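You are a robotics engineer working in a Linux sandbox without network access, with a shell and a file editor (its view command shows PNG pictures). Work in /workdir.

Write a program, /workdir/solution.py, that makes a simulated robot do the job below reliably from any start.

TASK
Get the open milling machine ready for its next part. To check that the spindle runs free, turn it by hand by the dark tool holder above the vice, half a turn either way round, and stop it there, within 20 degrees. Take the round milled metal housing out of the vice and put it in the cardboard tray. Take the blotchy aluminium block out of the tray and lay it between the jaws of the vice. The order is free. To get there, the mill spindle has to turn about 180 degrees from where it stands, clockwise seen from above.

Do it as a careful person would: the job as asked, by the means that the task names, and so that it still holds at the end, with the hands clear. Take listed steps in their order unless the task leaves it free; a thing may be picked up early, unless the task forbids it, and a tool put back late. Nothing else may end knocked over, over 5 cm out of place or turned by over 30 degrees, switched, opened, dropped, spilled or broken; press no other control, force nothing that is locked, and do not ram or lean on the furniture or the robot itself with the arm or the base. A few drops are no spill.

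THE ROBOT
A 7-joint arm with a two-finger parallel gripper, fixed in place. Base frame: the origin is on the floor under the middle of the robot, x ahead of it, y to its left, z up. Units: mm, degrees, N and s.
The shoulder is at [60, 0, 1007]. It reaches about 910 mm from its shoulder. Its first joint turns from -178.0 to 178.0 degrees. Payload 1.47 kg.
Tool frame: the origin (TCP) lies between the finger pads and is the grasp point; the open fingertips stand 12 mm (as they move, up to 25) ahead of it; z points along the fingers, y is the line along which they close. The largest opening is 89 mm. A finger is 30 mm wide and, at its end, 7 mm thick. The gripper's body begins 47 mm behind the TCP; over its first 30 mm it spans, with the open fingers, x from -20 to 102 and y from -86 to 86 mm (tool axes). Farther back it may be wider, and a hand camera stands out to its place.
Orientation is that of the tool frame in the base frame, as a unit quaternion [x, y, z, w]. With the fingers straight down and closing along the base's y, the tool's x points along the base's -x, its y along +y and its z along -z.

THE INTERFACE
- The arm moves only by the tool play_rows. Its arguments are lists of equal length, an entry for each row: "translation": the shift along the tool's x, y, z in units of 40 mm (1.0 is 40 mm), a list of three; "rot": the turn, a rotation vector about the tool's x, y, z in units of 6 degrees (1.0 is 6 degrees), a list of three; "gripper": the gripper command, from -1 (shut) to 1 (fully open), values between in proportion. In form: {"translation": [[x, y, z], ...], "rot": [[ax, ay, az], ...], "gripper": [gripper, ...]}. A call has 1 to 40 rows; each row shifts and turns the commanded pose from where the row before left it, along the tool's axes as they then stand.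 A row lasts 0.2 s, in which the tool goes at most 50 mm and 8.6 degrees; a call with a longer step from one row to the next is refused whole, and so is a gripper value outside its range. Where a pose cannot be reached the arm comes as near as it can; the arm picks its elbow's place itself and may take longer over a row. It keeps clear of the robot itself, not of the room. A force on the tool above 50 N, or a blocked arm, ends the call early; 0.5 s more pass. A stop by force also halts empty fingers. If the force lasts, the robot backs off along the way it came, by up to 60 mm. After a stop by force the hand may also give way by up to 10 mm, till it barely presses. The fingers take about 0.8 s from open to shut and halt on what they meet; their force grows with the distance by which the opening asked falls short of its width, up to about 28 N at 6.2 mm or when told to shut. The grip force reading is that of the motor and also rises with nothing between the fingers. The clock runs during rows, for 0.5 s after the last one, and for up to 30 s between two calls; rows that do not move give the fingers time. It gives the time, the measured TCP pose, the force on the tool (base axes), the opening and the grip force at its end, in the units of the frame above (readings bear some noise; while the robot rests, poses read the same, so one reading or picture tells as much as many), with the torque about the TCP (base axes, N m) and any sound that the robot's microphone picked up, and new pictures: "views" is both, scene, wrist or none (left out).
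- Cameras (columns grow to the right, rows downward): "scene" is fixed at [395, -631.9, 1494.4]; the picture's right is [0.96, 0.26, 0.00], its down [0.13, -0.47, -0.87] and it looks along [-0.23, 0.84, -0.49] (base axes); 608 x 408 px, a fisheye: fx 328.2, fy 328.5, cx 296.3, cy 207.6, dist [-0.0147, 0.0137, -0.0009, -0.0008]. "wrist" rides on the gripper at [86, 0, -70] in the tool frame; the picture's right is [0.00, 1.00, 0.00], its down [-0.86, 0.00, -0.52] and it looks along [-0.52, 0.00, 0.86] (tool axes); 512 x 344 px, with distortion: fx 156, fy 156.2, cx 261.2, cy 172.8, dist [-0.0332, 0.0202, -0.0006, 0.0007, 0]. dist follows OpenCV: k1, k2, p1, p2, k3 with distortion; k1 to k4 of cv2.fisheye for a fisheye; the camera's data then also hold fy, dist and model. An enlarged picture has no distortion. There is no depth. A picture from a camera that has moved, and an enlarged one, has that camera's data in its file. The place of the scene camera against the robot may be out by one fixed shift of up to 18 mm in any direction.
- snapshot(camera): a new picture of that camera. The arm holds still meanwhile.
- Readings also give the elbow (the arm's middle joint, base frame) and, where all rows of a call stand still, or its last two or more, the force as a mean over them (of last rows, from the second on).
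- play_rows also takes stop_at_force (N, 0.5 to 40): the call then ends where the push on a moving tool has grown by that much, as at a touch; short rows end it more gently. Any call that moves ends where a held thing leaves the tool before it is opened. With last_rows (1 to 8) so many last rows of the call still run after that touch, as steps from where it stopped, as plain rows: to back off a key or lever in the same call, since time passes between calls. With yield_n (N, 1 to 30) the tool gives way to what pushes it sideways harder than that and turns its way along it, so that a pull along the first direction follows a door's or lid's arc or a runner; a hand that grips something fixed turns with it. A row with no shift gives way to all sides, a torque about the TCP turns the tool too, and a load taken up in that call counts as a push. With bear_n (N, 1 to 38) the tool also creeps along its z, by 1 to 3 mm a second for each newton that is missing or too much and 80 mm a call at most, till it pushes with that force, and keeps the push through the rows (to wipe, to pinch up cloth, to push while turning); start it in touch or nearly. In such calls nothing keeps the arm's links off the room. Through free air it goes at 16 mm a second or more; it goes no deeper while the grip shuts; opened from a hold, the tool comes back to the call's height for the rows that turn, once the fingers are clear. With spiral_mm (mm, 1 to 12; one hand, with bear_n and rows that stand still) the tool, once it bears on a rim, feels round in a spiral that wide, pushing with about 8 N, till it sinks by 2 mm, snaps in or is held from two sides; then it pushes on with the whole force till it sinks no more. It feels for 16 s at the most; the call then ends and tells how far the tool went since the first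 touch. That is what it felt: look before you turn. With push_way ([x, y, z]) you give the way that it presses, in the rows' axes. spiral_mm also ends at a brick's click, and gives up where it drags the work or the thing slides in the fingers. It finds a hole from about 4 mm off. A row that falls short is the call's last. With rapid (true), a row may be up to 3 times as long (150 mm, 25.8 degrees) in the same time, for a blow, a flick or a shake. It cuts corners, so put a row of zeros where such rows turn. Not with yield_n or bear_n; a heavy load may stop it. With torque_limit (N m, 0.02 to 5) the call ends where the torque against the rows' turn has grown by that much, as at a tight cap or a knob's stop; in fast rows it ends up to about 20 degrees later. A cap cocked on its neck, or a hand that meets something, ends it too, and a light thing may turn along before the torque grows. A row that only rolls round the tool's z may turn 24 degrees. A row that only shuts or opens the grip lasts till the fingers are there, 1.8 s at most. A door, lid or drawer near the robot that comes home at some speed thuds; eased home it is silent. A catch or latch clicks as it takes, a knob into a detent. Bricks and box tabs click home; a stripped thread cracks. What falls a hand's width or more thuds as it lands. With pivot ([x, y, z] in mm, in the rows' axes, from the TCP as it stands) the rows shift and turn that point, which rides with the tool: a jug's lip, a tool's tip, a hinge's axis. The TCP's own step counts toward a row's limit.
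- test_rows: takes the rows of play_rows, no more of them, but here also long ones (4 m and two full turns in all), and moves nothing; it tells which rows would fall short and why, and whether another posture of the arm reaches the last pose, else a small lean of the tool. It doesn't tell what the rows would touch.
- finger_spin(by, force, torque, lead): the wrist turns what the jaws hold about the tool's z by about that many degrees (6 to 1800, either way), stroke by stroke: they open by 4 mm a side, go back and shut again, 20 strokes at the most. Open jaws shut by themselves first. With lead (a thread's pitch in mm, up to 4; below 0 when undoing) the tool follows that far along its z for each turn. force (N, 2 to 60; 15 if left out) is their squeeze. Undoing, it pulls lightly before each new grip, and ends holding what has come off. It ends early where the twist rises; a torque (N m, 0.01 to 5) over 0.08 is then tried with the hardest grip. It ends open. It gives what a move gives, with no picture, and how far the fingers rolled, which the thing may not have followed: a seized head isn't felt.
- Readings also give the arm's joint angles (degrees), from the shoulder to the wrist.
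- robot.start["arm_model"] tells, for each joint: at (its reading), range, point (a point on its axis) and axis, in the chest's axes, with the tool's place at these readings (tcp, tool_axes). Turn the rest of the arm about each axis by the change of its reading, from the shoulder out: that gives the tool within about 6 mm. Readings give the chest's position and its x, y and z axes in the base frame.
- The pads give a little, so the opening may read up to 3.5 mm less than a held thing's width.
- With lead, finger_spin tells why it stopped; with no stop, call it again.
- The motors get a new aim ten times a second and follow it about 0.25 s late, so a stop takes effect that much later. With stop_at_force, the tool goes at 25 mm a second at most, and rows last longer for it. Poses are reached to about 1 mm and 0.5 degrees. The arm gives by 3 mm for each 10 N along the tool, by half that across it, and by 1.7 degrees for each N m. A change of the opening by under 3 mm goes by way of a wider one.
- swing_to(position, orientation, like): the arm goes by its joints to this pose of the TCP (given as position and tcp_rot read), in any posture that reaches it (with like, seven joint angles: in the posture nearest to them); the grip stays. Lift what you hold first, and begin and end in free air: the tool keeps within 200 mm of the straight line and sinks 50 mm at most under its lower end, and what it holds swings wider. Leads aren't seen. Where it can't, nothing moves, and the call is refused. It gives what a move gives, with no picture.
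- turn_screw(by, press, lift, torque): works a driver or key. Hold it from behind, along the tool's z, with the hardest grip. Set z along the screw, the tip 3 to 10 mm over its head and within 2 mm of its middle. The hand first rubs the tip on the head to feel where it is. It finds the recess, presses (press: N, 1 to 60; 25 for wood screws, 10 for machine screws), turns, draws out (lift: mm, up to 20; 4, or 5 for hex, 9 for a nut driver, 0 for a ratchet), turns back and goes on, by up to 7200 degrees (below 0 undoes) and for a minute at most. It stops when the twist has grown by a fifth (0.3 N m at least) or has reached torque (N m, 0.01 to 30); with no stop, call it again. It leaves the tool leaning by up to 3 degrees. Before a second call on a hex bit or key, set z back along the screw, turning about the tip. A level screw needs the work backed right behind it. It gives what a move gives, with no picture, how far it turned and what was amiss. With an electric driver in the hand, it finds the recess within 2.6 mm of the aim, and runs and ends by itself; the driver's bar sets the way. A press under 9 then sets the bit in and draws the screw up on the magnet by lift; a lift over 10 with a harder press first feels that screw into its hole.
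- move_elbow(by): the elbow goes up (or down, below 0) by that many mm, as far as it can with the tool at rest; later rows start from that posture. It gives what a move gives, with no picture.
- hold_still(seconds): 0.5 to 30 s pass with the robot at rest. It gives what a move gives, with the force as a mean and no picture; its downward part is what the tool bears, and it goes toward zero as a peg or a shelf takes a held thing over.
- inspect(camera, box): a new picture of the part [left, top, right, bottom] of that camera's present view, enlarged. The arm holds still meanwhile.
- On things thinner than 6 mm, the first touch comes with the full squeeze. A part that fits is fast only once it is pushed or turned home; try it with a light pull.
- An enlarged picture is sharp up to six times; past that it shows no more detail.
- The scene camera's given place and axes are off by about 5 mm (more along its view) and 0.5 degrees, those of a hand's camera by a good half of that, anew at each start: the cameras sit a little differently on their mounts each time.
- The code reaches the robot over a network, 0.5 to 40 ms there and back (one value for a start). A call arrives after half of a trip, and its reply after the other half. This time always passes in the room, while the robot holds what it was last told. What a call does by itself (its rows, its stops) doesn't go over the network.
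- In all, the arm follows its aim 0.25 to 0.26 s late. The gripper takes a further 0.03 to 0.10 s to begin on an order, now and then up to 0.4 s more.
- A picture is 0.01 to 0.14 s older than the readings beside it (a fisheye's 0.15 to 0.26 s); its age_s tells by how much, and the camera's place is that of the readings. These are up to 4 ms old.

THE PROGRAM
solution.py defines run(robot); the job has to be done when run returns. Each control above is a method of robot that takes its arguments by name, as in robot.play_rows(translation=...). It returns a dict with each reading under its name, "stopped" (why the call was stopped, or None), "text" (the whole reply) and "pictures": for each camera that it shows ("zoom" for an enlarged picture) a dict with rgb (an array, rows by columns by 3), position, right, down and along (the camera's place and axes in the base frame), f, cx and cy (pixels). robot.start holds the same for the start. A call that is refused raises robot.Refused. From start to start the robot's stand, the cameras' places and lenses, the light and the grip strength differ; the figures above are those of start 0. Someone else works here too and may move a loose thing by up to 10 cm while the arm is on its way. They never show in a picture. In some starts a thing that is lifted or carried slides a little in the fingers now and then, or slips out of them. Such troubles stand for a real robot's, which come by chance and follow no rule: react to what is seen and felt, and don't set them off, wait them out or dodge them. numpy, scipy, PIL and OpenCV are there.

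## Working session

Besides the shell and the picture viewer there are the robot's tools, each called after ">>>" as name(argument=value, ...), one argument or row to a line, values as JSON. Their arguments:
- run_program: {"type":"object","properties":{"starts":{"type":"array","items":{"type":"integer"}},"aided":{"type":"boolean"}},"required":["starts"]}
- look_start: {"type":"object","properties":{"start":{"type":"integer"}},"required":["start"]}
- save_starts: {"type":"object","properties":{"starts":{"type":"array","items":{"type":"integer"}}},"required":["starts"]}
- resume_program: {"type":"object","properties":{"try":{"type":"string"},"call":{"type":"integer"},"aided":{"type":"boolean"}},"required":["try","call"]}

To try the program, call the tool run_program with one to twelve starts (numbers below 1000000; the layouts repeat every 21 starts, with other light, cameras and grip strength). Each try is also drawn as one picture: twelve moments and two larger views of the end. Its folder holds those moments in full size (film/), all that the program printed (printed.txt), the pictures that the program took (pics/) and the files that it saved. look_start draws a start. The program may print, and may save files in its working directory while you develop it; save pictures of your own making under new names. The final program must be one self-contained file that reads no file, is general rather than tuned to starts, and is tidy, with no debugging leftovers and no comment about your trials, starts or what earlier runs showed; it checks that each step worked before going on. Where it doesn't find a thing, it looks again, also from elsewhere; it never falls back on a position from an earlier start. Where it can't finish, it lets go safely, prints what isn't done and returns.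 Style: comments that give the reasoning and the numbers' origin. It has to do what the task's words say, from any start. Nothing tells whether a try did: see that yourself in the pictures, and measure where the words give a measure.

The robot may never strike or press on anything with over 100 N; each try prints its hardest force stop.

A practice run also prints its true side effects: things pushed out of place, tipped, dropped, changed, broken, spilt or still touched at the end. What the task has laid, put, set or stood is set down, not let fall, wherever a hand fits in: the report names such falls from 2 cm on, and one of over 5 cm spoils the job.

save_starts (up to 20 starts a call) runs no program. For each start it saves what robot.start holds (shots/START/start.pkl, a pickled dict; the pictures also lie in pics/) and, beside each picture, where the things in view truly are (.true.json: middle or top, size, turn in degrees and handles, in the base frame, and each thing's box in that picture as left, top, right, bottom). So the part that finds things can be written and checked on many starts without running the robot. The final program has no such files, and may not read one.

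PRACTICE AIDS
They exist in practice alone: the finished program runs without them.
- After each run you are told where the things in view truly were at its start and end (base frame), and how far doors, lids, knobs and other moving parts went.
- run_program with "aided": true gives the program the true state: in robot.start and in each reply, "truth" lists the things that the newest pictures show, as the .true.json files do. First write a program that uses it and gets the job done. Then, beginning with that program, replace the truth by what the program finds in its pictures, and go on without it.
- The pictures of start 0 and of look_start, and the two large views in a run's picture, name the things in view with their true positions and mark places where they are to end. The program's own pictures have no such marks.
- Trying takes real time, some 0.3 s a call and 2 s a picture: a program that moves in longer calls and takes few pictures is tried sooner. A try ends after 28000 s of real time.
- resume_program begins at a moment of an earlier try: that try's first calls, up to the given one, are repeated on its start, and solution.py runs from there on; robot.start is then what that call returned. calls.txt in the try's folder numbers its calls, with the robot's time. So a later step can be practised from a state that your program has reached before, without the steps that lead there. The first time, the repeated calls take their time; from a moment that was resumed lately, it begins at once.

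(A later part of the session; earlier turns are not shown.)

```bash
cd /workdir; ls; wc -l src/*; cat build.sh; cat mkdev.sh; cat src/a_head.py
```

```text
build.sh
cell.py
core.py
dev1.py
dev2.py
dv.py
e1.py
e2.py
e3.py
e4.py
e5.py
e6.py
exm.py
geo.py
kin.py
lib.py
m.png
m_scene0.png
m_scene1.png
m_wrist0.png
m_wrist1.png
mk.sh
mkdev.sh
mont.py
off.py
pics
runs
shots
solution.py
src
src_bak1
start0
summ.py
summ2.py
t1.py
t10.py
t11.py
t12.py
t13.py
t14.py
t15.py
t16.py
t17.py
t18.py
t19.py
t2.py
t20.py
t21.py
t22.py
t23.py
t24.py
t25.py
t26.py
t27.py
t28.py
t29.py
t3.py
t30.py
t4.py
t5.py
t6.py
t7.py
t8.py
t9.py
v1.py
v2.py
v3.py
  197 src/a_head.py
  129 src/b_vice.py
  155 src/c_parts.py
  104 src/d_other.py
  145 src/e_arm.py
  559 src/f_job.py
   24 src/g_run.py
 1313 total
#!/bin/bash
cd /workdir; cat src/[a-y]_*.py > core.py
#!/bin/bash
# usage: mkdev.sh SEED DROPS WHAT
cd /workdir; ./build.sh; (grep -v "print('tray'\|print('vice'\|print('touch'" core.py; echo "SEED, DROPS, WHAT, AVOID = $1, $2, '$3', (-345, -100)"; cat dev2.py) > solution.py
"""Get the milling machine ready: turn the spindle, unload the vice, load it.

Everything is found with the hand camera.  Lengths are in mm and angles in
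degrees, in the base frame unless said otherwise.  The sizes below describe the
things themselves and serve to recognise them; no place is assumed.
"""
from contextlib import suppress
from dataclasses import dataclass
from itertools import combinations, product

import cv2
import numpy as np
from scipy import fft, ndimage
from scipy.optimize import least_squares
from scipy.spatial.transform import Rotation

UP = np.array([0.0, 0.0, 1.0])

# The vice, in its own frame: origin on the bed midway between the jaws, first
# axis from the fixed jaw to the moving one, second axis to the left.
JAW_GAP, JAW_WIDTH, JAW_HEIGHT = 70.0, 100.0, 10.0
FIXED_JAW_DEPTH, MOVING_JAW_DEPTH = 36.0, 42.0
SCREW_SPACING, SCREW_RADIUS = 60.0, 4.5     # two dark hex sockets in the fixed jaw
SCREW_SETBACK = 52.0                        # from the middle of the gap
WORK_HEIGHTS = (820.0, 1060.0)              # range in which a work surface is sought

TRAY_WIDTH, TRAY_DEPTH = 200.0, 49.0       # inside
CUTTER_RADIUS, FLUTES, FLUTE_LEAD = 5.0, 3, 54.4    # a 30 degree helix advances 54.4 mm a turn
NUT_RADIUS, NUT_GRIP_HEIGHT = 20.0, 15.0    # the tool holder's lowest ring, 25 mm high
FAINT_EDGE = 0.05                           # an edge changes the brightness by 5 % a mm or more


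class Trouble(Exception):
    """A step that cannot be completed."""


class Slipped(Trouble):
    """The part has left the fingers."""


# ---------------------------------------------------------------- geometry

def heading(azimuth):
    """Level unit vector that points towards an azimuth."""
    a = np.radians(azimuth)
    return np.array([np.cos(a), np.sin(a), 0.0])


def azimuth_of(vector):
    return float(np.degrees(np.arctan2(vector[1], vector[0])))


def wrap(angle, period=360.0):
    return (angle + period / 2) % period - period / 2


def turn(rotation_vector):
    """Rotation matrix of a rotation vector in degrees."""
    return Rotation.from_rotvec(rotation_vector, degrees=True).as_matrix()


def turn_between(first, second):
    """Rotation vector (degrees, in the first frame's axes) from one frame to another."""
    return Rotation.from_matrix(first.T @ second).as_rotvec(degrees=True)


def pointing(azimuth, lean):
    """Tool axes: fingers leaning from straight down towards an azimuth, camera on top."""
    c, s = np.cos(np.radians(lean)), np.sin(np.radians(lean))
    x, z = heading(azimuth) * c + UP * s, heading(azimuth) * s - UP * c
    return np.column_stack([x, np.cross(z, x), z])


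@dataclass
class Frame:
    """A place with a set of axes."""
    origin: np.ndarray
    axes: np.ndarray

    @classmethod
    def level(cls, origin, azimuth):
        return cls(np.array(origin, float), turn(UP * azimuth))

    @property
    def azimuth(self):
        return azimuth_of(self.axes[:, 0])

    def at(self, *local):
        """Base coordinates of one point given as x, y, z or of an array of points."""
        local = np.asarray(local if len(local) == 3 else local[0], float)
        return self.origin + local @ self.axes.T

    def local(self, points):
        return (np.asarray(points, float) - self.origin) @ self.axes

    def relative(self, other):
        """Another frame as this one sees it."""
        return Frame(self.local(other.origin), self.axes.T @ other.axes)

    def moved(self, shift):
        return Frame(self.origin + shift, self.axes)

    def at_height(self, height):
        return self.moved(UP * (height - self.origin[2]))

    def swung(self, centre, angle):
        """The frame turned about the upright line through a point."""
        return Frame(centre + turn(UP * angle) @ (self.origin - centre), turn(UP * angle) @ self.axes)


# ---------------------------------------------------------------- pictures

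class View:
    """A picture with its camera, corrected by the mount's error (shift, then turn)."""

    def __init__(self, picture, mount_error=np.zeros(6)):
        self.picture = picture
        self.rgb = picture["rgb"]
        axes = np.column_stack([picture[name] for name in ("right", "down", "along")])
        self.position = np.asarray(picture["position"], float) + axes @ mount_error[:3]
        self.axes = axes @ turn(mount_error[3:])
        self.focal = np.array([picture["f"], picture.get("fy", picture["f"])])
        self.centre = np.array([picture["cx"], picture["cy"]])
        self.dist = np.asarray(picture.get("dist", np.zeros(5)), float)

    def project(self, points):
        """Pixels of points; those over 70 degrees off the axis land outside the picture."""
        local = (np.asarray(points, float) - self.position) @ self.axes
        seen = local[..., 2] > 0.34 * np.linalg.norm(local, axis=-1)
        x, y = (local[..., i] / np.where(seen, local[..., 2], np.inf) for i in (0, 1))
        k1, k2, p1, p2, k3 = self.dist
        r2 = x * x + y * y
        radial = 1 + r2 * (k1 + r2 * (k2 + r2 * k3))
        bent = np.stack([x * radial + 2 * p1 * x * y + p2 * (r2 + 2 * x * x),
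                         y * radial + 2 * p2 * x * y + p1 * (r2 + 2 * y * y)], -1)
        return np.where(seen[..., None], bent * self.focal + self.centre, -1e4)

    def ray(self, pixel):
        ideal = (np.asarray(pixel, float) - self.centre) / self.focal
        x, y = cv2.undistortPoints(ideal.reshape(1, 1, 2), np.eye(3), self.dist).ravel()
        way = self.axes @ [x, y, 1.0]
        return way / np.linalg.norm(way)

    def on_level(self, way, height):
        """Where a line of sight meets the level plane at a height."""
        return self.position + way * (height - self.position[2]) / way[2]

    def sample(self, points, image=None):
        """Values of an image (the picture by default) at a 2-D array of points; NaN outside."""
        image = np.asarray(self.rgb if image is None else image, np.float32)
        pixels = self.project(points).astype(np.float32)
        values = cv2.remap(image, pixels, None, cv2.INTER_LINEAR, borderMode=cv2.BORDER_REPLICATE)
        size = np.array(image.shape[1::-1])
        values[((pixels < 0) | (pixels > size - 1)).any(-1)] = np.nan
        return values

    def log_colours(self):
        """Logarithms of the colours, in which a contrast is the same in any light."""
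        return np.log(self.rgb.astype(np.float32) + 12.0)

    def shade(self):
        return self.log_colours().mean(2)

    def tints(self):
        """Log of red and of green over blue.  Most of the room is grey, so the median is the colour cast."""
        colours = cv2.GaussianBlur(self.log_colours(), (0, 0), 1.0)
        tints = colours[..., :2] - colours[..., 2:]
        return tints - np.median(tints, (0, 1))


class Plan:
    """A square patch of a plane, on which pictures are rectified to true scale."""

    def __init__(self, frame, half, step):
        self.frame, self.step = frame, step
        self.middle = int(half / step)
        ticks = np.arange(-self.middle, self.middle + 1) * step
        x, y = np.meshgrid(ticks, ticks)
        self.points = frame.at(np.stack([x, y, np.zeros_like(x)], -1))

    def place(self, column, row):
        return self.frame.at((column - self.middle) * self.step, (row - self.middle) * self.step, 0)


def shifted(image, dx, dy):
    """The image's values at an offset from each pixel."""
    move = np.float32([[1, 0, -dx], [0, 1, -dy]])
    return cv2.warpAffine(image, move, image.shape[::-1], borderMode=cv2.BORDER_REPLICATE)


def peaks(score, least, spacing, most):
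    """Columns, rows and values of the best local maxima."""
    score = np.nan_to_num(score, nan=-np.inf)
    top = (score >= ndimage.maximum_filter(score, spacing)) & (score > least)
    found = sorted(zip(score[top], *np.nonzero(top)), reverse=True)[:most]
    return [(column, row, value) for value, row, column in found]
```

```bash
cd /workdir; cat src/f_job.py
```

```text
# ---------------------------------------------------------------- the job

TRAVEL_HEIGHT = 85.0        # of the TCP over the vice's bed: a part clears the bench's things, the hand the cutter
NEAREST = 250.0             # with the TCP nearer to the shoulder, the arm folds against the robot's body
HALF_TURN = 180.0
# The fingers work the holder between these directions, counted from straight into the machine:
# farther left they meet the coolant nozzle, farther right the wrist runs out of travel.
STROKE_FROM, STROKE_TO = 6.0, -24.0
HOLDER_OPENING = 49.0       # clears the 40 mm nut and still passes the nozzle
# Places (in the vice's frame), directions and leans from which the vice's screws are sighted.
VICE_VIEWS = (((-60, -40, 70), 45, 30), ((-70, 30, 70), -35, 25), ((-70, 0, 70), 0, 22))


def attempt(step, times):
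    """Run a step until it goes through.  A part that has slipped must first be found again."""
    for left in reversed(range(times)):
        try:
            return step()
        except Trouble as trouble:
            if not left or isinstance(trouble, Slipped):
                raise
            print(f"Trying again: {trouble}")


@dataclass
class Grasp:
    pose: Frame
    width: float
    opening: float


class Job:
    def __init__(self, robot):
        self.arm = Arm(robot)
        self.vice = self.nut = self.tray = self.tray_glimpse = None
        self.spot = None        # a free place in the tray
        self.lookouts = []      # poses, each with its view of the surroundings before anything was carried
        self.changes = []       # what has changed in these views since
        self.parts = {}         # where each part was last seen lying
        self.taken_at = None    # the tool's pose when it took the part that it holds
        self.in_hand = None     # that part's frame in the tool's axes
        self.set_down = False   # whether that part came down by hand, as against falling
        self.blocked = []       # grasps on the way to which the hand touched something
        self.turned = 0.0       # clockwise

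    # ---- finding the vice and the tray

    def vantages(self):
        """Stay, then roll the camera round the hand, then do the same from a lower place."""
        arm = self.arm
        for lower in (False, True):
            roll = arm.reading["joint angles"][6]
            if lower:
                arm.swing(arm.bearing(arm.pose.origin), TUCKED, roll)
            yield
            step = -np.copysign(70.0, roll)
            while abs(arm.reading["joint angles"][6] + step) < 165:
                arm.move(Frame(arm.pose.origin, arm.pose.axes @ turn(UP * step)))
                yield

    def survey(self):
        """Get a first sight of the vice and the tray, without leaving the free room near the robot."""
        self.vice = None
        for _ in self.vantages():
            view = self.arm.snapshot()
            patches = cardboard_patches(view, np.mean(WORK_HEIGHTS))
            if patches:
                self.tray_glimpse = patches[0].mean(0)
            for near in [] if self.vice else blue_patches(view)[:3]:
                self.vice = recognise_vice(self.arm.zoom(near, 160), near)
                if self.vice:
                    break
            if self.vice and self.tray_glimpse is not None:
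                return
        if not self.vice:
            raise Trouble("the vice was not found")

    def measure_vice(self):
        """Sight the vice from five sides, which also tells how the camera sits on the hand."""
        arm, sightings = self.arm, []

        def sight():
            view = arm.zoom(self.vice.at(-20, 0, JAW_HEIGHT), 80)
            found = track_vice(view, self.vice)
            if found:
                self.vice = found
                sightings.append((view.picture, view.project(screws_of(found))))
            return found

        arm.swing(arm.bearing(arm.pose.origin), TUCKED, arm.reading["joint angles"][6])
        self.get_ready()
        if not sight():
            raise Trouble("the vice was not confirmed from nearer by")
        # A slanting view tells the camera's offset along its own axis from the vice's height.  It
        # straightens the wrist, which flips unless the hand keeps to the arm's own plane.
        bearing = arm.bearing(arm.pose.origin)
        arm.move(Frame(self.vice.origin - 40 * heading(bearing) + 50 * UP, pointing(bearing, 60)))
        sight()
        self.get_ready()
        for place, azimuth, lean in VICE_VIEWS:
            arm.move(Frame(self.vice.at(place), pointing(self.vice.azimuth + azimuth, lean)))
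            sight()
        self.get_ready()
        vice, mount_error, misfit = calibrate(sightings, self.vice)
        print('vice', np.round(vice.origin, 1), round(vice.azimuth, 1), len(sightings), round(misfit, 2))  # DEV
        if len(sightings) < 4 or misfit > 1.0:
            raise Trouble("the sightings of the vice do not agree")
        self.vice, arm.mount_error = vice, mount_error

    def find_bearings(self):
        self.survey()
        self.measure_vice()

    def get_ready(self):
        self.arm.swing(self.arm.bearing(self.vice.origin), READY)

    def look_at_tray(self):
        """Measure the tray from above, where the whole of it shows; gives the view."""
        arm = self.arm
        for aside in (0, 0, 0, 20, -20, 0):
            azimuth = self.tray.frame.azimuth if self.tray else arm.bearing(self.tray_glimpse)
            above = Frame.level(self.tray_glimpse, azimuth).at(-90, aside, 0)
            self.travel(Frame(above, pointing(azimuth, LEAN)).at_height(self.travel_height + 60))
            view = arm.snapshot()
            tray = find_tray(view, self.vice.origin[2])
            if tray:
                self.tray, self.tray_glimpse = tray, tray.frame.origin
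                # Only from over its middle line do both long walls show up to the rim.
                along, across, _ = tray.frame.local(above)
                if abs(along + 90) < 60 and abs(across) < 30 and abs(wrap(tray.frame.azimuth - azimuth)) < 12:
                    print('tray', np.round(self.vice.local(tray.frame.origin)), round(tray.length))  # DEV
                    return view
            elif patches := cardboard_patches(view, self.vice.origin[2]):
                self.tray_glimpse = patches[0].mean(0)
        raise Trouble("the tray could not be measured")

    # ---- the spindle

    def sight_spindle(self, near, half):
        return sight_cutter(self.arm.zoom(near - UP * 20, half), near)

    def holder_pose(self, azimuth, standoff):
        """The fingers point 20 degrees upward at the nut, so that the camera stays clear of the spindle's nose."""
        return Frame(self.nut - pointing(azimuth, 110)[:, 2] * standoff, pointing(azimuth, 110))

    def rising_poses(self, point):
        """The way up to a point over the vice, in the arm's own plane so that the wrist does not flip."""
        bearing = self.arm.bearing(point)
        return [Frame(point - heading(bearing) * back - UP * down, pointing(bearing, lean))
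                for back, down, lean in ((110, 110, 65), (80, 40, 95))]

    def find_holder(self):
        """Look for the cutter over the vice, then fix its axis from both ends of the stroke."""
        for height in (325, 265, 205):
            near = self.vice.at(0, 0, height)
            self.arm.move(*self.rising_poses(near))
            sightings = [self.sight_spindle(near, 70)]
            if sightings[0]:
                break
        else:
            raise Trouble("the cutter was not found")
        self.nut = nut_centre(sightings, near)
        self.arm.move(self.holder_pose(self.arm.bearing(near), 50))
        for direction in (STROKE_TO, STROKE_FROM):
            self.arm.move(self.holder_pose(self.vice.azimuth + direction, 50))
            sightings.append(self.sight_spindle(self.nut, 45))
            if not sightings[-1]:
                raise Trouble("the cutter was lost from view")
            self.nut = nut_centre(sightings, near)
        print('nut', np.round(self.vice.local(self.nut)))  # DEV

    def swing_round_nut(self, angle):
        """Turn the hand about the spindle's axis; gives how far it really went."""
        start, count = self.arm.pose, int(abs(angle) / 3.9) + 1
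        self.arm.move(*(start.swung(self.nut, angle * (i + 1) / count) for i in range(count)))
        return wrap(azimuth_of(self.arm.pose.axes[:, 1]) - azimuth_of(start.axes[:, 1]))

    def work_holder(self):
        """Turn the nut stroke by stroke.  The hand's own turn is the measure, the flutes are the check."""
        arm, start = self.arm, self.holder_pose(self.vice.azimuth + STROKE_FROM, 14)
        if arm.move(start, touch=10):
            raise Trouble("the fingers touched something beside the tool holder")
        before, seen = self.sight_spindle(self.nut, 35), self.turned
        for _ in range(12):
            if HALF_TURN - self.turned < 4:
                print('turned', round(self.turned), round(seen))  # DEV
                return
            if abs(arm.grip(0) - 2 * NUT_RADIUS) > 4:
                raise Trouble("the fingers did not close on the tool holder")
            stroke = -self.swing_round_nut(-min(STROKE_FROM - STROKE_TO, HALF_TURN - self.turned))
            self.turned += stroke
            arm.grip(HOLDER_OPENING)
            self.swing_round_nut(stroke)
            after = self.sight_spindle(self.nut, 35)
            seen += wrap(before.turn - after.turn, 360 / FLUTES) if before and after else stroke
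            before = after
            if self.turned - seen > 22:     # the flutes are good to 15 degrees: the fingers have slid
                self.turned = seen
        raise Trouble("the spindle does not follow the hand")

    def turn_spindle(self):
        arm = self.arm
        arm.grip(HOLDER_OPENING)
        self.nut = None
        try:
            self.find_holder()
            self.work_holder()
        finally:
            arm.grip(HOLDER_OPENING)
            if self.nut is not None:
                arm.move(self.holder_pose(azimuth_of(arm.pose.axes[:, 2]), 50),
                         self.holder_pose(arm.bearing(self.nut), 50), *self.rising_poses(self.nut)[::-1])
            self.get_ready()

    # ---- getting about

    @property
    def travel_height(self):
        return self.vice.origin[2] + TRAVEL_HEIGHT

    def route(self, start, end):
        """Frames on the way from one to another, about 12 degrees round the shoulder apart."""
        arm = self.arm
        sweep = wrap(arm.bearing(end.origin) - arm.bearing(start.origin))
        rotation, way = turn_between(start.axes, end.axes), []
        for t in np.linspace(0, 1, int(abs(sweep) / 12) + 2):
            # The chord runs too near the shoulder and the arc about it too near the machine's door.
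            chord = (1 - t) * start.origin + t * end.origin
            curve = ((1 - t) * start.swung(arm.shoulder, t * sweep).origin
                     + t * end.swung(arm.shoulder, (t - 1) * sweep).origin)
            way.append(Frame(0.4 * chord + 0.6 * curve, start.axes @ turn(t * rotation)))
        return way

    def drawn_in(self, pose):
        """The nearest pose within the lane from vice to tray: no farther out or round, and facing outward."""
        arm, far_end = self.arm, self.vice.origin if self.tray_glimpse is None else self.tray_glimpse
        lane = [frame.origin for frame in self.route(self.vice, Frame(far_end, self.vice.axes))]
        bearing = arm.bearing(pose.origin)
        angles, radii = np.transpose(sorted((wrap(arm.bearing(p) - bearing), arm.distance(p)) for p in lane))
        bearing += np.clip(0, angles[0], angles[-1])
        place = arm.shoulder + heading(bearing) * min(arm.distance(pose.origin), np.interp(0, angles, radii))
        azimuth = bearing + np.clip(wrap(pose.azimuth - bearing), -28, 28)
        return Frame(place, pointing(azimuth, LEAN)).at_height(self.travel_height)

    def travel(self, goal):
        """Go to a pose by way of the travel height."""
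        arm = self.arm
        start, end = arm.pose.at_height(self.travel_height), goal.at_height(self.travel_height)
        if np.linalg.norm(start.origin - end.origin) > 60:
            arm.move(start, *self.route(self.drawn_in(start), self.drawn_in(end)), end, goal)
        else:
            arm.move(arm.pose.at_height(max(arm.pose.origin[2], goal.origin[2])), goal)

    def lookout(self, bearing):
        """A pose well clear of everything, from which the camera looks down on a wide stretch."""
        return self.arm.pose_at([bearing, *READY, 0.0])

    def obstacles(self, but=None):
        """What the hand must keep off, as a frame and two opposite corners for each box."""
        gap, side = JAW_GAP / 2, JAW_WIDTH / 2
        boxes = [(self.vice, (-gap - FIXED_JAW_DEPTH, -side, 0), (-gap, side, JAW_HEIGHT)),
                 (self.vice, (gap, -side, 0), (gap + MOVING_JAW_DEPTH, side, JAW_HEIGHT)),
                 (self.vice, (-75, -side, -70), (150, side, 0)),        # its body and screw
                 (self.vice, (-40, -78, -70), (55, 78, -45))]           # its clamps
        if self.nut is not None:
            spindle = Frame(self.nut, self.vice.axes)
            boxes += [(spindle, (-8, -8, -58), (8, 8, 0)), (spindle, (-30, -30, -15), (30, 30, 150))]
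        if self.tray:
            x, y, z = self.tray.length / 2, TRAY_WIDTH / 2, TRAY_DEPTH
            walls = [((-x, y, -z), (x, y + 40, z)), ((-x, -y - 40, -z), (x, -y, z)),
                     ((x, -y, -z), (x + 40, y, z)), ((-x - 40, -y, -z), (-x, y, z))]
            boxes += [(self.tray.frame, *wall) for wall in walls]
        for part in (HOUSING, BLOCK):
            if part is not but and part.name in self.parts:
                boxes.append((self.parts[part.name], part.underside.min(0), part.edges[:, :3].max(0)))
        return boxes

    def clearance(self, pose, shape, but=None):
        """The least distance from points on the hand to an obstacle."""
        points = pose.at(shape)
        gaps = [np.maximum(0, np.maximum(low - frame.local(points), frame.local(points) - high))
                for frame, low, high in self.obstacles(but)]
        return np.linalg.norm(gaps, axis=-1).min()

    # ---- finding a part

    def look_down_on(self, point):
        """Bring the camera over a point, or as near to that as the room and the arm's reach allow."""
        arm, bearing = self.arm, self.arm.bearing(point)
        for back in CAMERA_AHEAD + np.arange(0, 200, 20):
            place = arm.shoulder + heading(bearing) * max(arm.distance(point) - back, NEAREST)
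            pose = Frame(place, pointing(bearing, LEAN)).at_height(self.travel_height)
            if arm.reaches(pose) and self.clearance(pose, hand_shape(FULL_OPENING)) > 15:
                self.travel(self.drawn_in(pose))
                if arm.move(pose, touch=8):         # beyond the route, the way is felt
                    arm.move(arm.pose.moved(-40 * heading(bearing)))
                return True
< truncated lines 300-302 >
...):
        """A part whose top is near a point (within half a width, and a spread in height), or None."""
        view = self.arm.zoom(top, half + 43)
        found = find_part(view, part, top, half, (top[2] - spread, top[2] + spread))
        import pickle; pickle.dump((view.picture, self.arm.mount_error, part.name, top, half, spread, find_part.score), open(f"ex_{self.arm.reading['time']:06.1f}.pkl", 'wb'))  # DEV
        return found if found and self.may_be_ours(found.origin) else None

    def may_be_ours(self, point):
        """More blocks are stacked by the tray, and the console shows a housing: these were there before."""
        return (self.tray.holds(point) or np.linalg.norm((point - self.vice.origin)[:2]) < 150
                or bool(self.changes) and novelty(self.changes, point[None, None]).item() > 0.25)

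    def scan(self, part, top, heights):
        """Seek a part in a wide view, and test the best guesses in enlarged ones."""
        view, tested = self.arm.zoom(top, 135), []
        for guess in outline_guesses(view, part, top, 100, heights):
            pixel = view.project(guess.origin)
            if len(tested) < 4 and all(np.linalg.norm(pixel - other) > 10 for other in tested):
                tested.append(pixel)
                found = self.examine(part, guess.origin, 12, 0.08 * (view.position - guess.origin)[2])
                if found:
                    return found
        return None

    def confirm(self, part, first):
        """Look again from 70 mm away.  That rules out chance, and the lines of sight cross at the true height."""
        arm, eye, place = self.arm, self.arm.eye, self.arm.pose.origin
        arm.move(arm.pose.moved(heading(arm.bearing(place)) * (-70 if arm.distance(place) > NEAREST + 70 else 70)))
        second = self.examine(part, first.origin, 15, 22)
        if not second:
            return None
        ways = np.column_stack([first.origin - eye, arm.eye - second.origin])
        shares = np.linalg.lstsq(ways, arm.eye - eye, rcond=None)[0]
        print('  confirm', round(find_part.score, 2), 'miss', round(np.linalg.norm(eye + ways @ shares - arm.eye), 1), 'dz', round((shares[0] - 1) * ways[2, 0], 1))  # DEV
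        if np.linalg.norm(eye + ways @ shares - arm.eye) > 3 or np.abs(shares - 1).max() > 0.15:
            return None
        return Frame(eye + ways[:, 0] * shares[0], first.axes)

    def view_from(self, pose):
        self.travel(pose)
        self.arm.move(pose)         # takes out the error of the long way
        return self.arm.snapshot()

    def note_surroundings(self):
        """Take pictures from the vice round to the tray, against which a lost part will show."""
        if self.tray_glimpse is None:
            raise Trouble("the tray was not found")
        bearings = np.linspace(self.arm.bearing(self.vice.origin), self.arm.bearing(self.tray_glimpse), 4)
        self.lookouts = [(pose, self.view_from(pose)) for pose in map(self.lookout, bearings)]

    def hiding_places(self, point):
        """Where a part last seen at a point may lie: places, with how far under and over each."""
        if self.tray.holds(point):
            self.look_at_tray()
            yield self.tray.frame.at(self.tray.frame.local(point)[0], 0, 0), (-12, 30)
        elif self.may_be_ours(point):
            yield np.array([*point[:2], self.vice.origin[2]]), (-150, 25)
        self.changes = []
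        for pose, before in self.lookouts:
            view = self.view_from(pose)
            self.changes.append((view, change_between(before, view)))
        # A lost part may roll far, and come to rest anywhere from the door's sill to the jaws' tops.
        plans = [Plan(Frame.level([*point[:2], self.vice.origin[2] + height], 0), 450, 5.0)
                 for height in range(-120, 41, 20)]
        scores = np.array([novelty(self.changes, plan.points) for plan in plans])
        print('changes', [(*np.round(self.vice.local(plans[scores[:, r, c].argmax()].place(c, r))).astype(int).tolist(), round(float(v), 2)) for c, r, v in peaks(scores.max(0), 0.25, 15, 5)])  # DEV
        for column, row, _ in peaks(scores.max(0), 0.25, 15, 5):
            yield plans[scores[:, row, column].argmax()].place(column, row) - UP * 12, (-50, 50)
        for along in (-0.3, 0.3):
            yield self.tray.frame.at(along * self.tray.length, 0, 0), (-12, 30)

    def search(self, part, point):
        """Find a part at or about a point, looking from several places."""
        self.parts.pop(part.name, None)
        for place, heights in self.hiding_places(point):
            if self.look_down_on(place):
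                top = place + UP * part.height
                found = self.examine(part, top, 35, 12) or self.scan(part, top, top[2] + np.array(heights))
                found = found and self.confirm(part, found)
                if found:
                    self.parts[part.name] = found
                    print('found', part.name, np.round(self.vice.local(found.origin)), round(wrap(found.azimuth - self.vice.azimuth)), 'tilt', round(np.degrees(np.arccos(found.axes[2, 2]))), round(find_part.score, 2), 't', self.arm.reading['time'])  # DEV
                    return found
        raise Trouble(f"the {part.name} was not found")

    # ---- taking a part

    def leans_at(self, point):
        """The hand's leans, the best first.  More lean reaches farther and keeps under the spindle's head."""
        if self.vice.local(point)[0] > -200:
            return LEAN, 45
        # Among things that have not been measured, an upright hand is the least in the way.
        return (LEAN, 10, 45) if self.tray.holds(point) else (10, LEAN, 45)

    def grasps(self, part, frame):
        """Ways of taking a part, each with a cost; the best has the fingertips 3 mm over its support."""
        bearing, support = self.arm.bearing(frame.origin), frame.at(part.underside)[:, 2].min()
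        for azimuth in frame.azimuth + np.arange(0, 360, part.grip_step):
            if abs(wrap(azimuth - bearing)) > 115:
                continue
            approach = Frame.level(frame.origin, azimuth).at_height(support)
            along, across, _ = approach.local(frame.at(part.edges[:, :3])).T
            across = across[np.abs(along) < 22]                 # what comes between the fingers
            width, middle = np.ptp(across), (across.min() + across.max()) / 2
            askew = abs(np.degrees(np.arcsin(frame.axes[:, 2] @ approach.axes[:, 1])))
            cost = abs(wrap(azimuth - bearing)) + 5 * abs(width - part.grip_width) + 8 * max(askew - 5, 0)
            for rank, lean in enumerate(self.leans_at(frame.origin)):
                axes = pointing(azimuth, lean)
                failures = sum(np.linalg.norm(pose.origin - frame.origin) < 40
                               and np.linalg.norm(turn_between(pose.axes, axes)) < 19 for pose in self.blocked)
                # The fingers' lowest corners go beside the part's middle: there they hold it deepest,
                # and it has no lever to swing on.
                for lift, ahead, margin in product((0, 3, 7), (0, 6, -6, 12), (9.0, 4.5)):
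                    place = approach.at(ahead, middle, 3 + lift) - axes @ [-15, 0, finger_reach(width)]
                    yield (cost + 40 * rank + 200 * failures + 10 * lift + 6 * abs(ahead) + 8 * (9 - margin),
                           Grasp(Frame(place, axes), width, min(width + 2 * margin, FULL_OPENING)))

    def plan_grasp(self, part, frame):
        """The cheapest grasp for which the hand has room, open and shut; sets the fingers for it."""
        for _, grasp in sorted(self.grasps(part, frame), key=lambda item: item[0]):
            shape = np.vstack([hand_shape(grasp.opening), hand_shape(grasp.width)])
            if self.arm.reaches(grasp.pose) and self.clearance(grasp.pose, shape, but=part) > 1.5:
                self.arm.opening = grasp.opening
                return grasp
        raise Trouble(f"the fingers have no room round the {part.name}")

    def pick(self, part, frame):
        arm, grasp = self.arm, self.plan_grasp(part, frame)
        self.blocked.append(grasp.pose)             # until it has proved good
        if arm.move(grasp.pose.at_height(self.travel_height), grasp.pose.moved(UP * 40), touch=8):
            raise Trouble(f"the hand touched something on its way to the {part.name}")
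        # A last look from close by: it is sharper, and shows if the part has been moved meanwhile.
        self.blocked.pop()
        seen = self.examine(part, frame.origin, 15, 22)
        if not seen:
            raise Trouble(f"the {part.name} is no longer where it was seen")
        way = seen.origin - arm.eye
        frame = Frame(arm.eye + way * (frame.origin - arm.eye)[2] / way[2], seen.axes)
        grasp = self.plan_grasp(part, frame)
        self.blocked.append(grasp.pose)
        # The deepest grip is the safest: feel for the support.
        if not arm.move(grasp.pose.moved(UP * 30), grasp.pose.moved(UP * 2), touch=8):
            arm.move(grasp.pose.moved(-UP * 14), speed=8.0, touch=3)
        if arm.pose.origin[2] > grasp.pose.origin[2] + 6:
            raise Trouble(f"the hand touched something on its way to the {part.name}")
        # Rise by 1.5 mm, and by as much as the fingertips come down in closing.
        closing = (finger_reach(grasp.width) - finger_reach(grasp.opening)) * grasp.pose.axes[2, 2]
        arm.move(arm.pose.moved(UP * (1.5 - closing)))
        if not part.grip_width - 15 < arm.grip(0) < grasp.width + 4:
            raise Trouble(f"the fingers did not close on the {part.name}")
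        print('grasp', np.round(self.vice.local(arm.pose.origin)), round(wrap(arm.pose.azimuth - self.vice.azimuth)), arm.width, round(find_part.score, 2), 'dz', round(arm.pose.origin[2] - grasp.pose.origin[2], 1))  # DEV
        self.blocked.pop()
        self.taken_at, self.in_hand, arm.carrying = arm.pose, grasp.pose.relative(frame), True
        del self.parts[part.name]
        arm.move(arm.pose.moved(UP * 25), speed=70.0)

    # ---- setting a part down

    def resting_pose(self, part, place, azimuth):
        """The tool's pose at which the part rests on a place, as level as the hand can lean."""
        upward = pointing(azimuth, LEAN) @ self.in_hand.axes[:, 2]
        axes = pointing(azimuth, LEAN + np.clip(np.degrees(np.arcsin(upward @ heading(azimuth))), -5, 15))
        underside = self.in_hand.at(part.underside) @ axes.T
        middle = axes @ self.in_hand.at(0, 0, -part.height)
        return Frame(place - [*middle[:2], underside[:, 2].min()], axes)

    def lower(self, pose, clear):
        """Bring the part to a clear height over a pose, then gently down; gives how much higher it stopped."""
        arm = self.arm
        self.travel(pose.moved(UP * clear))
        if not arm.move(pose.moved(UP * 12), touch=4):
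            self.set_down = True            # from here, it is in its place even if it slips
            if not arm.move(pose.moved(-UP * 20), speed=12.0, touch=4):
                raise Trouble("nothing was felt under the part")
        print('touch', round(arm.pose.origin[2] - pose.origin[2], 1))  # DEV
        return arm.pose.origin[2] - pose.origin[2]

    def release(self):
        self.arm.grip(min(self.arm.width + 16, FULL_OPENING))
        self.arm.move(self.arm.pose.moved(UP * 30), speed=100.0)

    def choose_spot(self):
        spot = free_spot(self.look_at_tray(), self.tray)
        if spot is None:
            raise Trouble("there is no free place in the tray")
        self.spot = spot

    def lower_into_tray(self, part):
        # The way down is felt from over the rim, in case the tray has been moved.  The floor's
        # height is seen to within 8 mm; a touch much higher is on the rim or on the block.
        for _ in range(3):
            if self.lower(self.resting_pose(part, self.spot, self.tray.frame.azimuth), TRAY_DEPTH + 18) < 17:
                return
            self.choose_spot()
        raise Trouble(f"the {part.name} met something above the tray's floor")

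    def lower_into_vice(self, part):
        skew = wrap(azimuth_of(pointing(0, LEAN) @ self.in_hand.axes[:, 0]), 90)
        self.lower(self.resting_pose(part, self.vice.origin, self.vice.azimuth - skew), JAW_HEIGHT + 22)

    def lies_in_tray(self, part, frame):
        return (self.tray is not None and self.tray.holds(frame.origin)
                and self.tray.frame.local(frame.origin)[2] < part.height + 14)

    def lies_in_vice(self, part, frame):
        along, across, _ = self.vice.local(frame.at(part.edges[:, :3])).T
        return (np.abs(along).max() < JAW_GAP / 2 + 2 and np.abs(across).max() < JAW_WIDTH / 2 + 2
                and abs(self.vice.local(frame.origin)[2] - part.height) < 0.5 * JAW_HEIGHT)

    def let_go(self):
        """Empty the hand and lift it clear; a part is set down where it was taken up."""
        arm = self.arm
        if arm.carrying:
            with suppress(Slipped):
                self.lower(self.taken_at, self.travel_height - self.taken_at.origin[2])
        if arm.pose.origin[2] < self.travel_height - 5:
            if arm.opening == 0:
                self.release()
            arm.move(arm.pose.at_height(self.travel_height), speed=100.0)
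        arm.grip(FULL_OPENING)

    def transfer(self, part, point, lower_into, in_place):
        """Find a part, move it, and look that it lies right; after a mishap, start from where it then is."""
        arm, self.set_down = self.arm, False
        for tries_left in reversed(range(12)):
            frame = self.search(part, point)
            # A part that fell into its place is taken up and set down properly, while tries are left.
            if in_place(part, frame) and (self.set_down or tries_left < 6):
                return
            point, self.set_down = frame.origin, False
            try:
                self.pick(part, frame)
                lower_into(part)
                self.release()
                point, self.set_down = arm.pose.origin, True
            except Trouble as trouble:
                print(f"Trying again: {trouble}")
                if isinstance(trouble, Slipped):
                    point = arm.pose.origin
                    print('at', np.round(self.vice.local(point)))  # DEV
            self.let_go()
            if not self.set_down:
                self.withdraw()
        raise Trouble(f"the {part.name} could not be moved")

    def unload(self):
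        self.note_surroundings()
        attempt(self.choose_spot, 2)
        self.transfer(HOUSING, self.vice.origin, self.lower_into_tray, self.lies_in_tray)

    def load(self):
        self.transfer(BLOCK, self.tray.frame.origin, self.lower_into_vice, self.lies_in_vice)

    def withdraw(self):
        """Get clear of everything with an empty, open hand, and bring back an elbow that has wandered."""
        self.let_go()
        self.travel(self.lookout(self.arm.bearing(self.vice.origin)))
        self.get_ready()
```

```bash
cd /workdir; cat src/g_run.py; cat src/e_arm.py
```

```text
def run(robot):
    job = Job(robot)
    spindle, housing, block = to_do = ["turning the spindle", "putting the housing in the tray",
                                       "laying the block in the vice"]

    def carry_out(name, step):
        try:
            step()
        except (Trouble, robot.Refused) as trouble:
            print(f"Gave up {name}: {trouble}")
            return False
        if name in to_do:
            to_do.remove(name)
        return True

    if carry_out("finding the vice", lambda: attempt(job.find_bearings, 3)):
        carry_out(spindle, lambda: attempt(job.turn_spindle, 3))
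        if carry_out(housing, job.unload):      # the block only goes into an empty vice
            carry_out(block, job.load)
        carry_out("drawing back", job.withdraw)
    print("Not done: " + "; ".join(to_do) if to_do else "The machine is ready.")
    print(job.arm.reading['time'])  # DEV


# ---------------------------------------------------------------- the arm

FULL_OPENING = 89.0
LEAN = 30.0                 # at this lean the camera looks straight down and the wrist clears the cutter
CAMERA_AHEAD = 39.0         # of the TCP, at that lean
ROW_TIME, ROW_SHIFT, ROW_TURN = 0.2, 40.0, 6.0      # the units of play_rows
SPEED, TURN_SPEED = 225.0, 38.0                     # a second: 90 % of what a row allows
# Joints 2 to 6 of two postures in one upright plane: drawn in with the hand hanging, and
# with the hand 370 mm out and leaning.  Both keep the hand low, beneath the spindle's head.
TUCKED, READY = (-50, 0, 130, 0, 100), (-45, 0, 140, 0, 55)


def finger_reach(opening):
    """How far the fingertips stand ahead of the TCP: 12 mm when open, 25 mm when nearly shut."""
    return 25.0 - 13.0 * ((opening - 18.0) / (FULL_OPENING - 18.0)) ** 2


def hand_shape(opening):
    """Points on the hand's surface, in the tool's axes, after the gripper's given sizes."""
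    tip = finger_reach(opening)
    fingers = [(x, side * (opening / 2 + thickness), z)
               for z, outer in zip(np.linspace(tip, -47, 12), np.linspace(7, 42, 12))
               for thickness in (0, outer / 2, outer) for x in (-15, -5, 5, 15) for side in (1, -1)]
    body = [(x, y, z) for x in (-20, 40, 102) for y in np.linspace(-86, 86, 9) for z in (-47, -77)]
    wrist = [(*(55 * heading(a)[:2]), z) for a in range(0, 360, 45) for z in range(-100, -340, -30)]
    return np.array(fingers + body + wrist)


class Arm:
    """Moves the hand along paths, takes its pictures and keeps watch over what it carries."""

    def __init__(self, robot):
        self.robot, self.reading = robot, robot.start
        self.opening, self.carrying = FULL_OPENING, False
        self.chest = Frame(np.array(robot.start["chest position"]), np.array(robot.start["chest axes"]).T)
        self.shoulder = self.chest.at(robot.start["arm_model"]["point"][1])
        self.first_picture, self.mount_error = robot.start["pictures"]["wrist"], np.zeros(6)
        camera = View(self.first_picture)
        self.mount = self.pose.relative(Frame(camera.position, camera.axes))

    @property
    def pose(self):
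        axes = Rotation.from_quat(self.reading["tcp_rot"]).as_matrix()
        return Frame(np.array(self.reading["position"], float), axes)

    @property
    def eye(self):
        return self.pose.at(self.mount.at(self.mount_error[:3]))

    @property
    def width(self):
        return self.reading["grip_width"]

    def bearing(self, point):
        return azimuth_of(point - self.shoulder)

    def distance(self, point):
        return np.linalg.norm((point - self.shoulder)[:2])

    def reaches(self, pose):
        """Whether the wrist, 300 mm up the hand, lies within the 635 mm of upper arm and forearm."""
        return 200 < np.linalg.norm(pose.at(0, 0, -300) - self.shoulder) < 625

    def pose_at(self, joints):
        model = self.robot.start["arm_model"]
        position, axes = np.array(model["tcp"]), np.array(model["tool_axes"]).T
        for i in reversed(range(len(joints))):
            axis, point = np.array(model["axis"][i]), np.array(model["point"][i])
            rotation = turn(axis / np.linalg.norm(axis) * (joints[i] - model["at"][i]))
            position, axes = point + rotation @ (position - point), rotation @ axes
        return Frame(self.chest.at(position), self.chest.axes @ axes)

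    def swing(self, bearing, posture, roll=0.0):
        """Go by the joints to a posture, so that the rows that follow begin from a known elbow."""
        joints = np.array([bearing, *posture, roll], float)
        way = [self.pose_at(between) for between in np.linspace(self.reading["joint angles"], joints, 12)]
        heights = [pose.origin[2] for pose in way]
        if max(heights) > max(heights[0], heights[-1]) + 30:
            # Undoing a flipped wrist would sweep the hand up into the spindle: keep to a straight line.
            print('SWING BY ROWS', np.round(self.reading["joint angles"]))  # DEV
            self.move(way[-1])
            return
        self.reading = self.robot.swing_to(position=way[-1].origin.tolist(), like=joints.tolist(),
                                           orientation=Rotation.from_matrix(way[-1].axes).as_quat().tolist())
        if self.reading["stopped"]:
            raise Trouble(f"a swing was stopped: {self.reading['stopped']}")

    def play(self, rows, **options):
        """Run rows of a shift and a turn each; gives why they were stopped, or None."""
        self.reading = self.robot.play_rows(
            translation=[(shift / ROW_SHIFT).tolist() for shift, _ in rows],
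            rot=[(rotation / ROW_TURN).tolist() for _, rotation in rows],
            gripper=[2 * self.opening / FULL_OPENING - 1] * len(rows), **options)
        stopped = self.reading["stopped"]
        if self.carrying and stopped:
            self.reading = self.robot.hold_still(seconds=0.6)      # empty fingers need time to close
        if self.carrying and self.width < 40:                      # either part is 50 mm across or more
            self.carrying = False
            raise Slipped("the part slipped out of the fingers")
        return stopped

    def move(self, *waypoints, speed=SPEED, touch=None):
        """Go straight from one frame to the next.  With touch (N), tells whether something was met."""
        options = {"stop_at_force": touch} if touch else {}
        rows, last = [], self.pose
        # Rows go along the tool's axes, which are good to 0.5 degrees: that is 1 % of the way.
        allowance = 10 + 0.02 * np.linalg.norm(waypoints[-1].origin - last.origin)
        for goal in waypoints:
            shift, rotation = last.local(goal.origin), turn_between(last.axes, goal.axes)
            seconds = max(np.linalg.norm(shift) / speed, np.linalg.norm(rotation) / TURN_SPEED)
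            count = max(1, int(np.ceil(seconds / ROW_TIME)))
            rows += [(shift @ turn(rotation * i / count) / count, rotation / count) for i in range(count)]
            last = goal
        for first in range(0, len(rows), 40):
            stopped = self.play(rows[first:first + 40], **options)
            if stopped and touch:
                return True
            if stopped:
                raise Trouble(f"a move was stopped: {stopped}")
        if np.linalg.norm(self.pose.origin - last.origin) > allowance:
            print('SHORT', np.round(self.pose.origin), np.round(last.origin), len(rows), self.reading['text'][:900])  # DEV
            raise Trouble("a move fell short")
        return False

    def grip(self, opening):
        """Set the fingers (0 shuts them with full force) and wait for them; gives their width."""
        self.opening, self.carrying = opening, False
        self.play([(np.zeros(3), np.zeros(3))] * 3)
        return self.width

    def snapshot(self):
        return View(self.robot.snapshot(camera="wrist")["pictures"]["wrist"], self.mount_error)

    def zoom(self, point, half):
        """An enlarged view that reaches at least half a width round a point."""
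        pose, size = self.pose, np.array(self.first_picture["rgb"].shape[1::-1])
        camera = View(dict(self.first_picture, position=pose.at(self.mount.origin),
                           **dict(zip(("right", "down", "along"), (pose.axes @ self.mount.axes).T))))
        depth = max((point - camera.position) @ camera.axes[:, 2], 1.0)
        reach = size * np.clip(half * camera.focal[1] / depth / size[1], 1 / 12, 1 / 2)    # 6 times at most
        middle = np.clip(camera.project(point), reach, size - reach)
        box = [int(edge) for edge in (*(middle - reach), *(middle + reach))]
        return View(self.robot.inspect(camera="wrist", box=box)["pictures"]["zoom"], self.mount_error)
```

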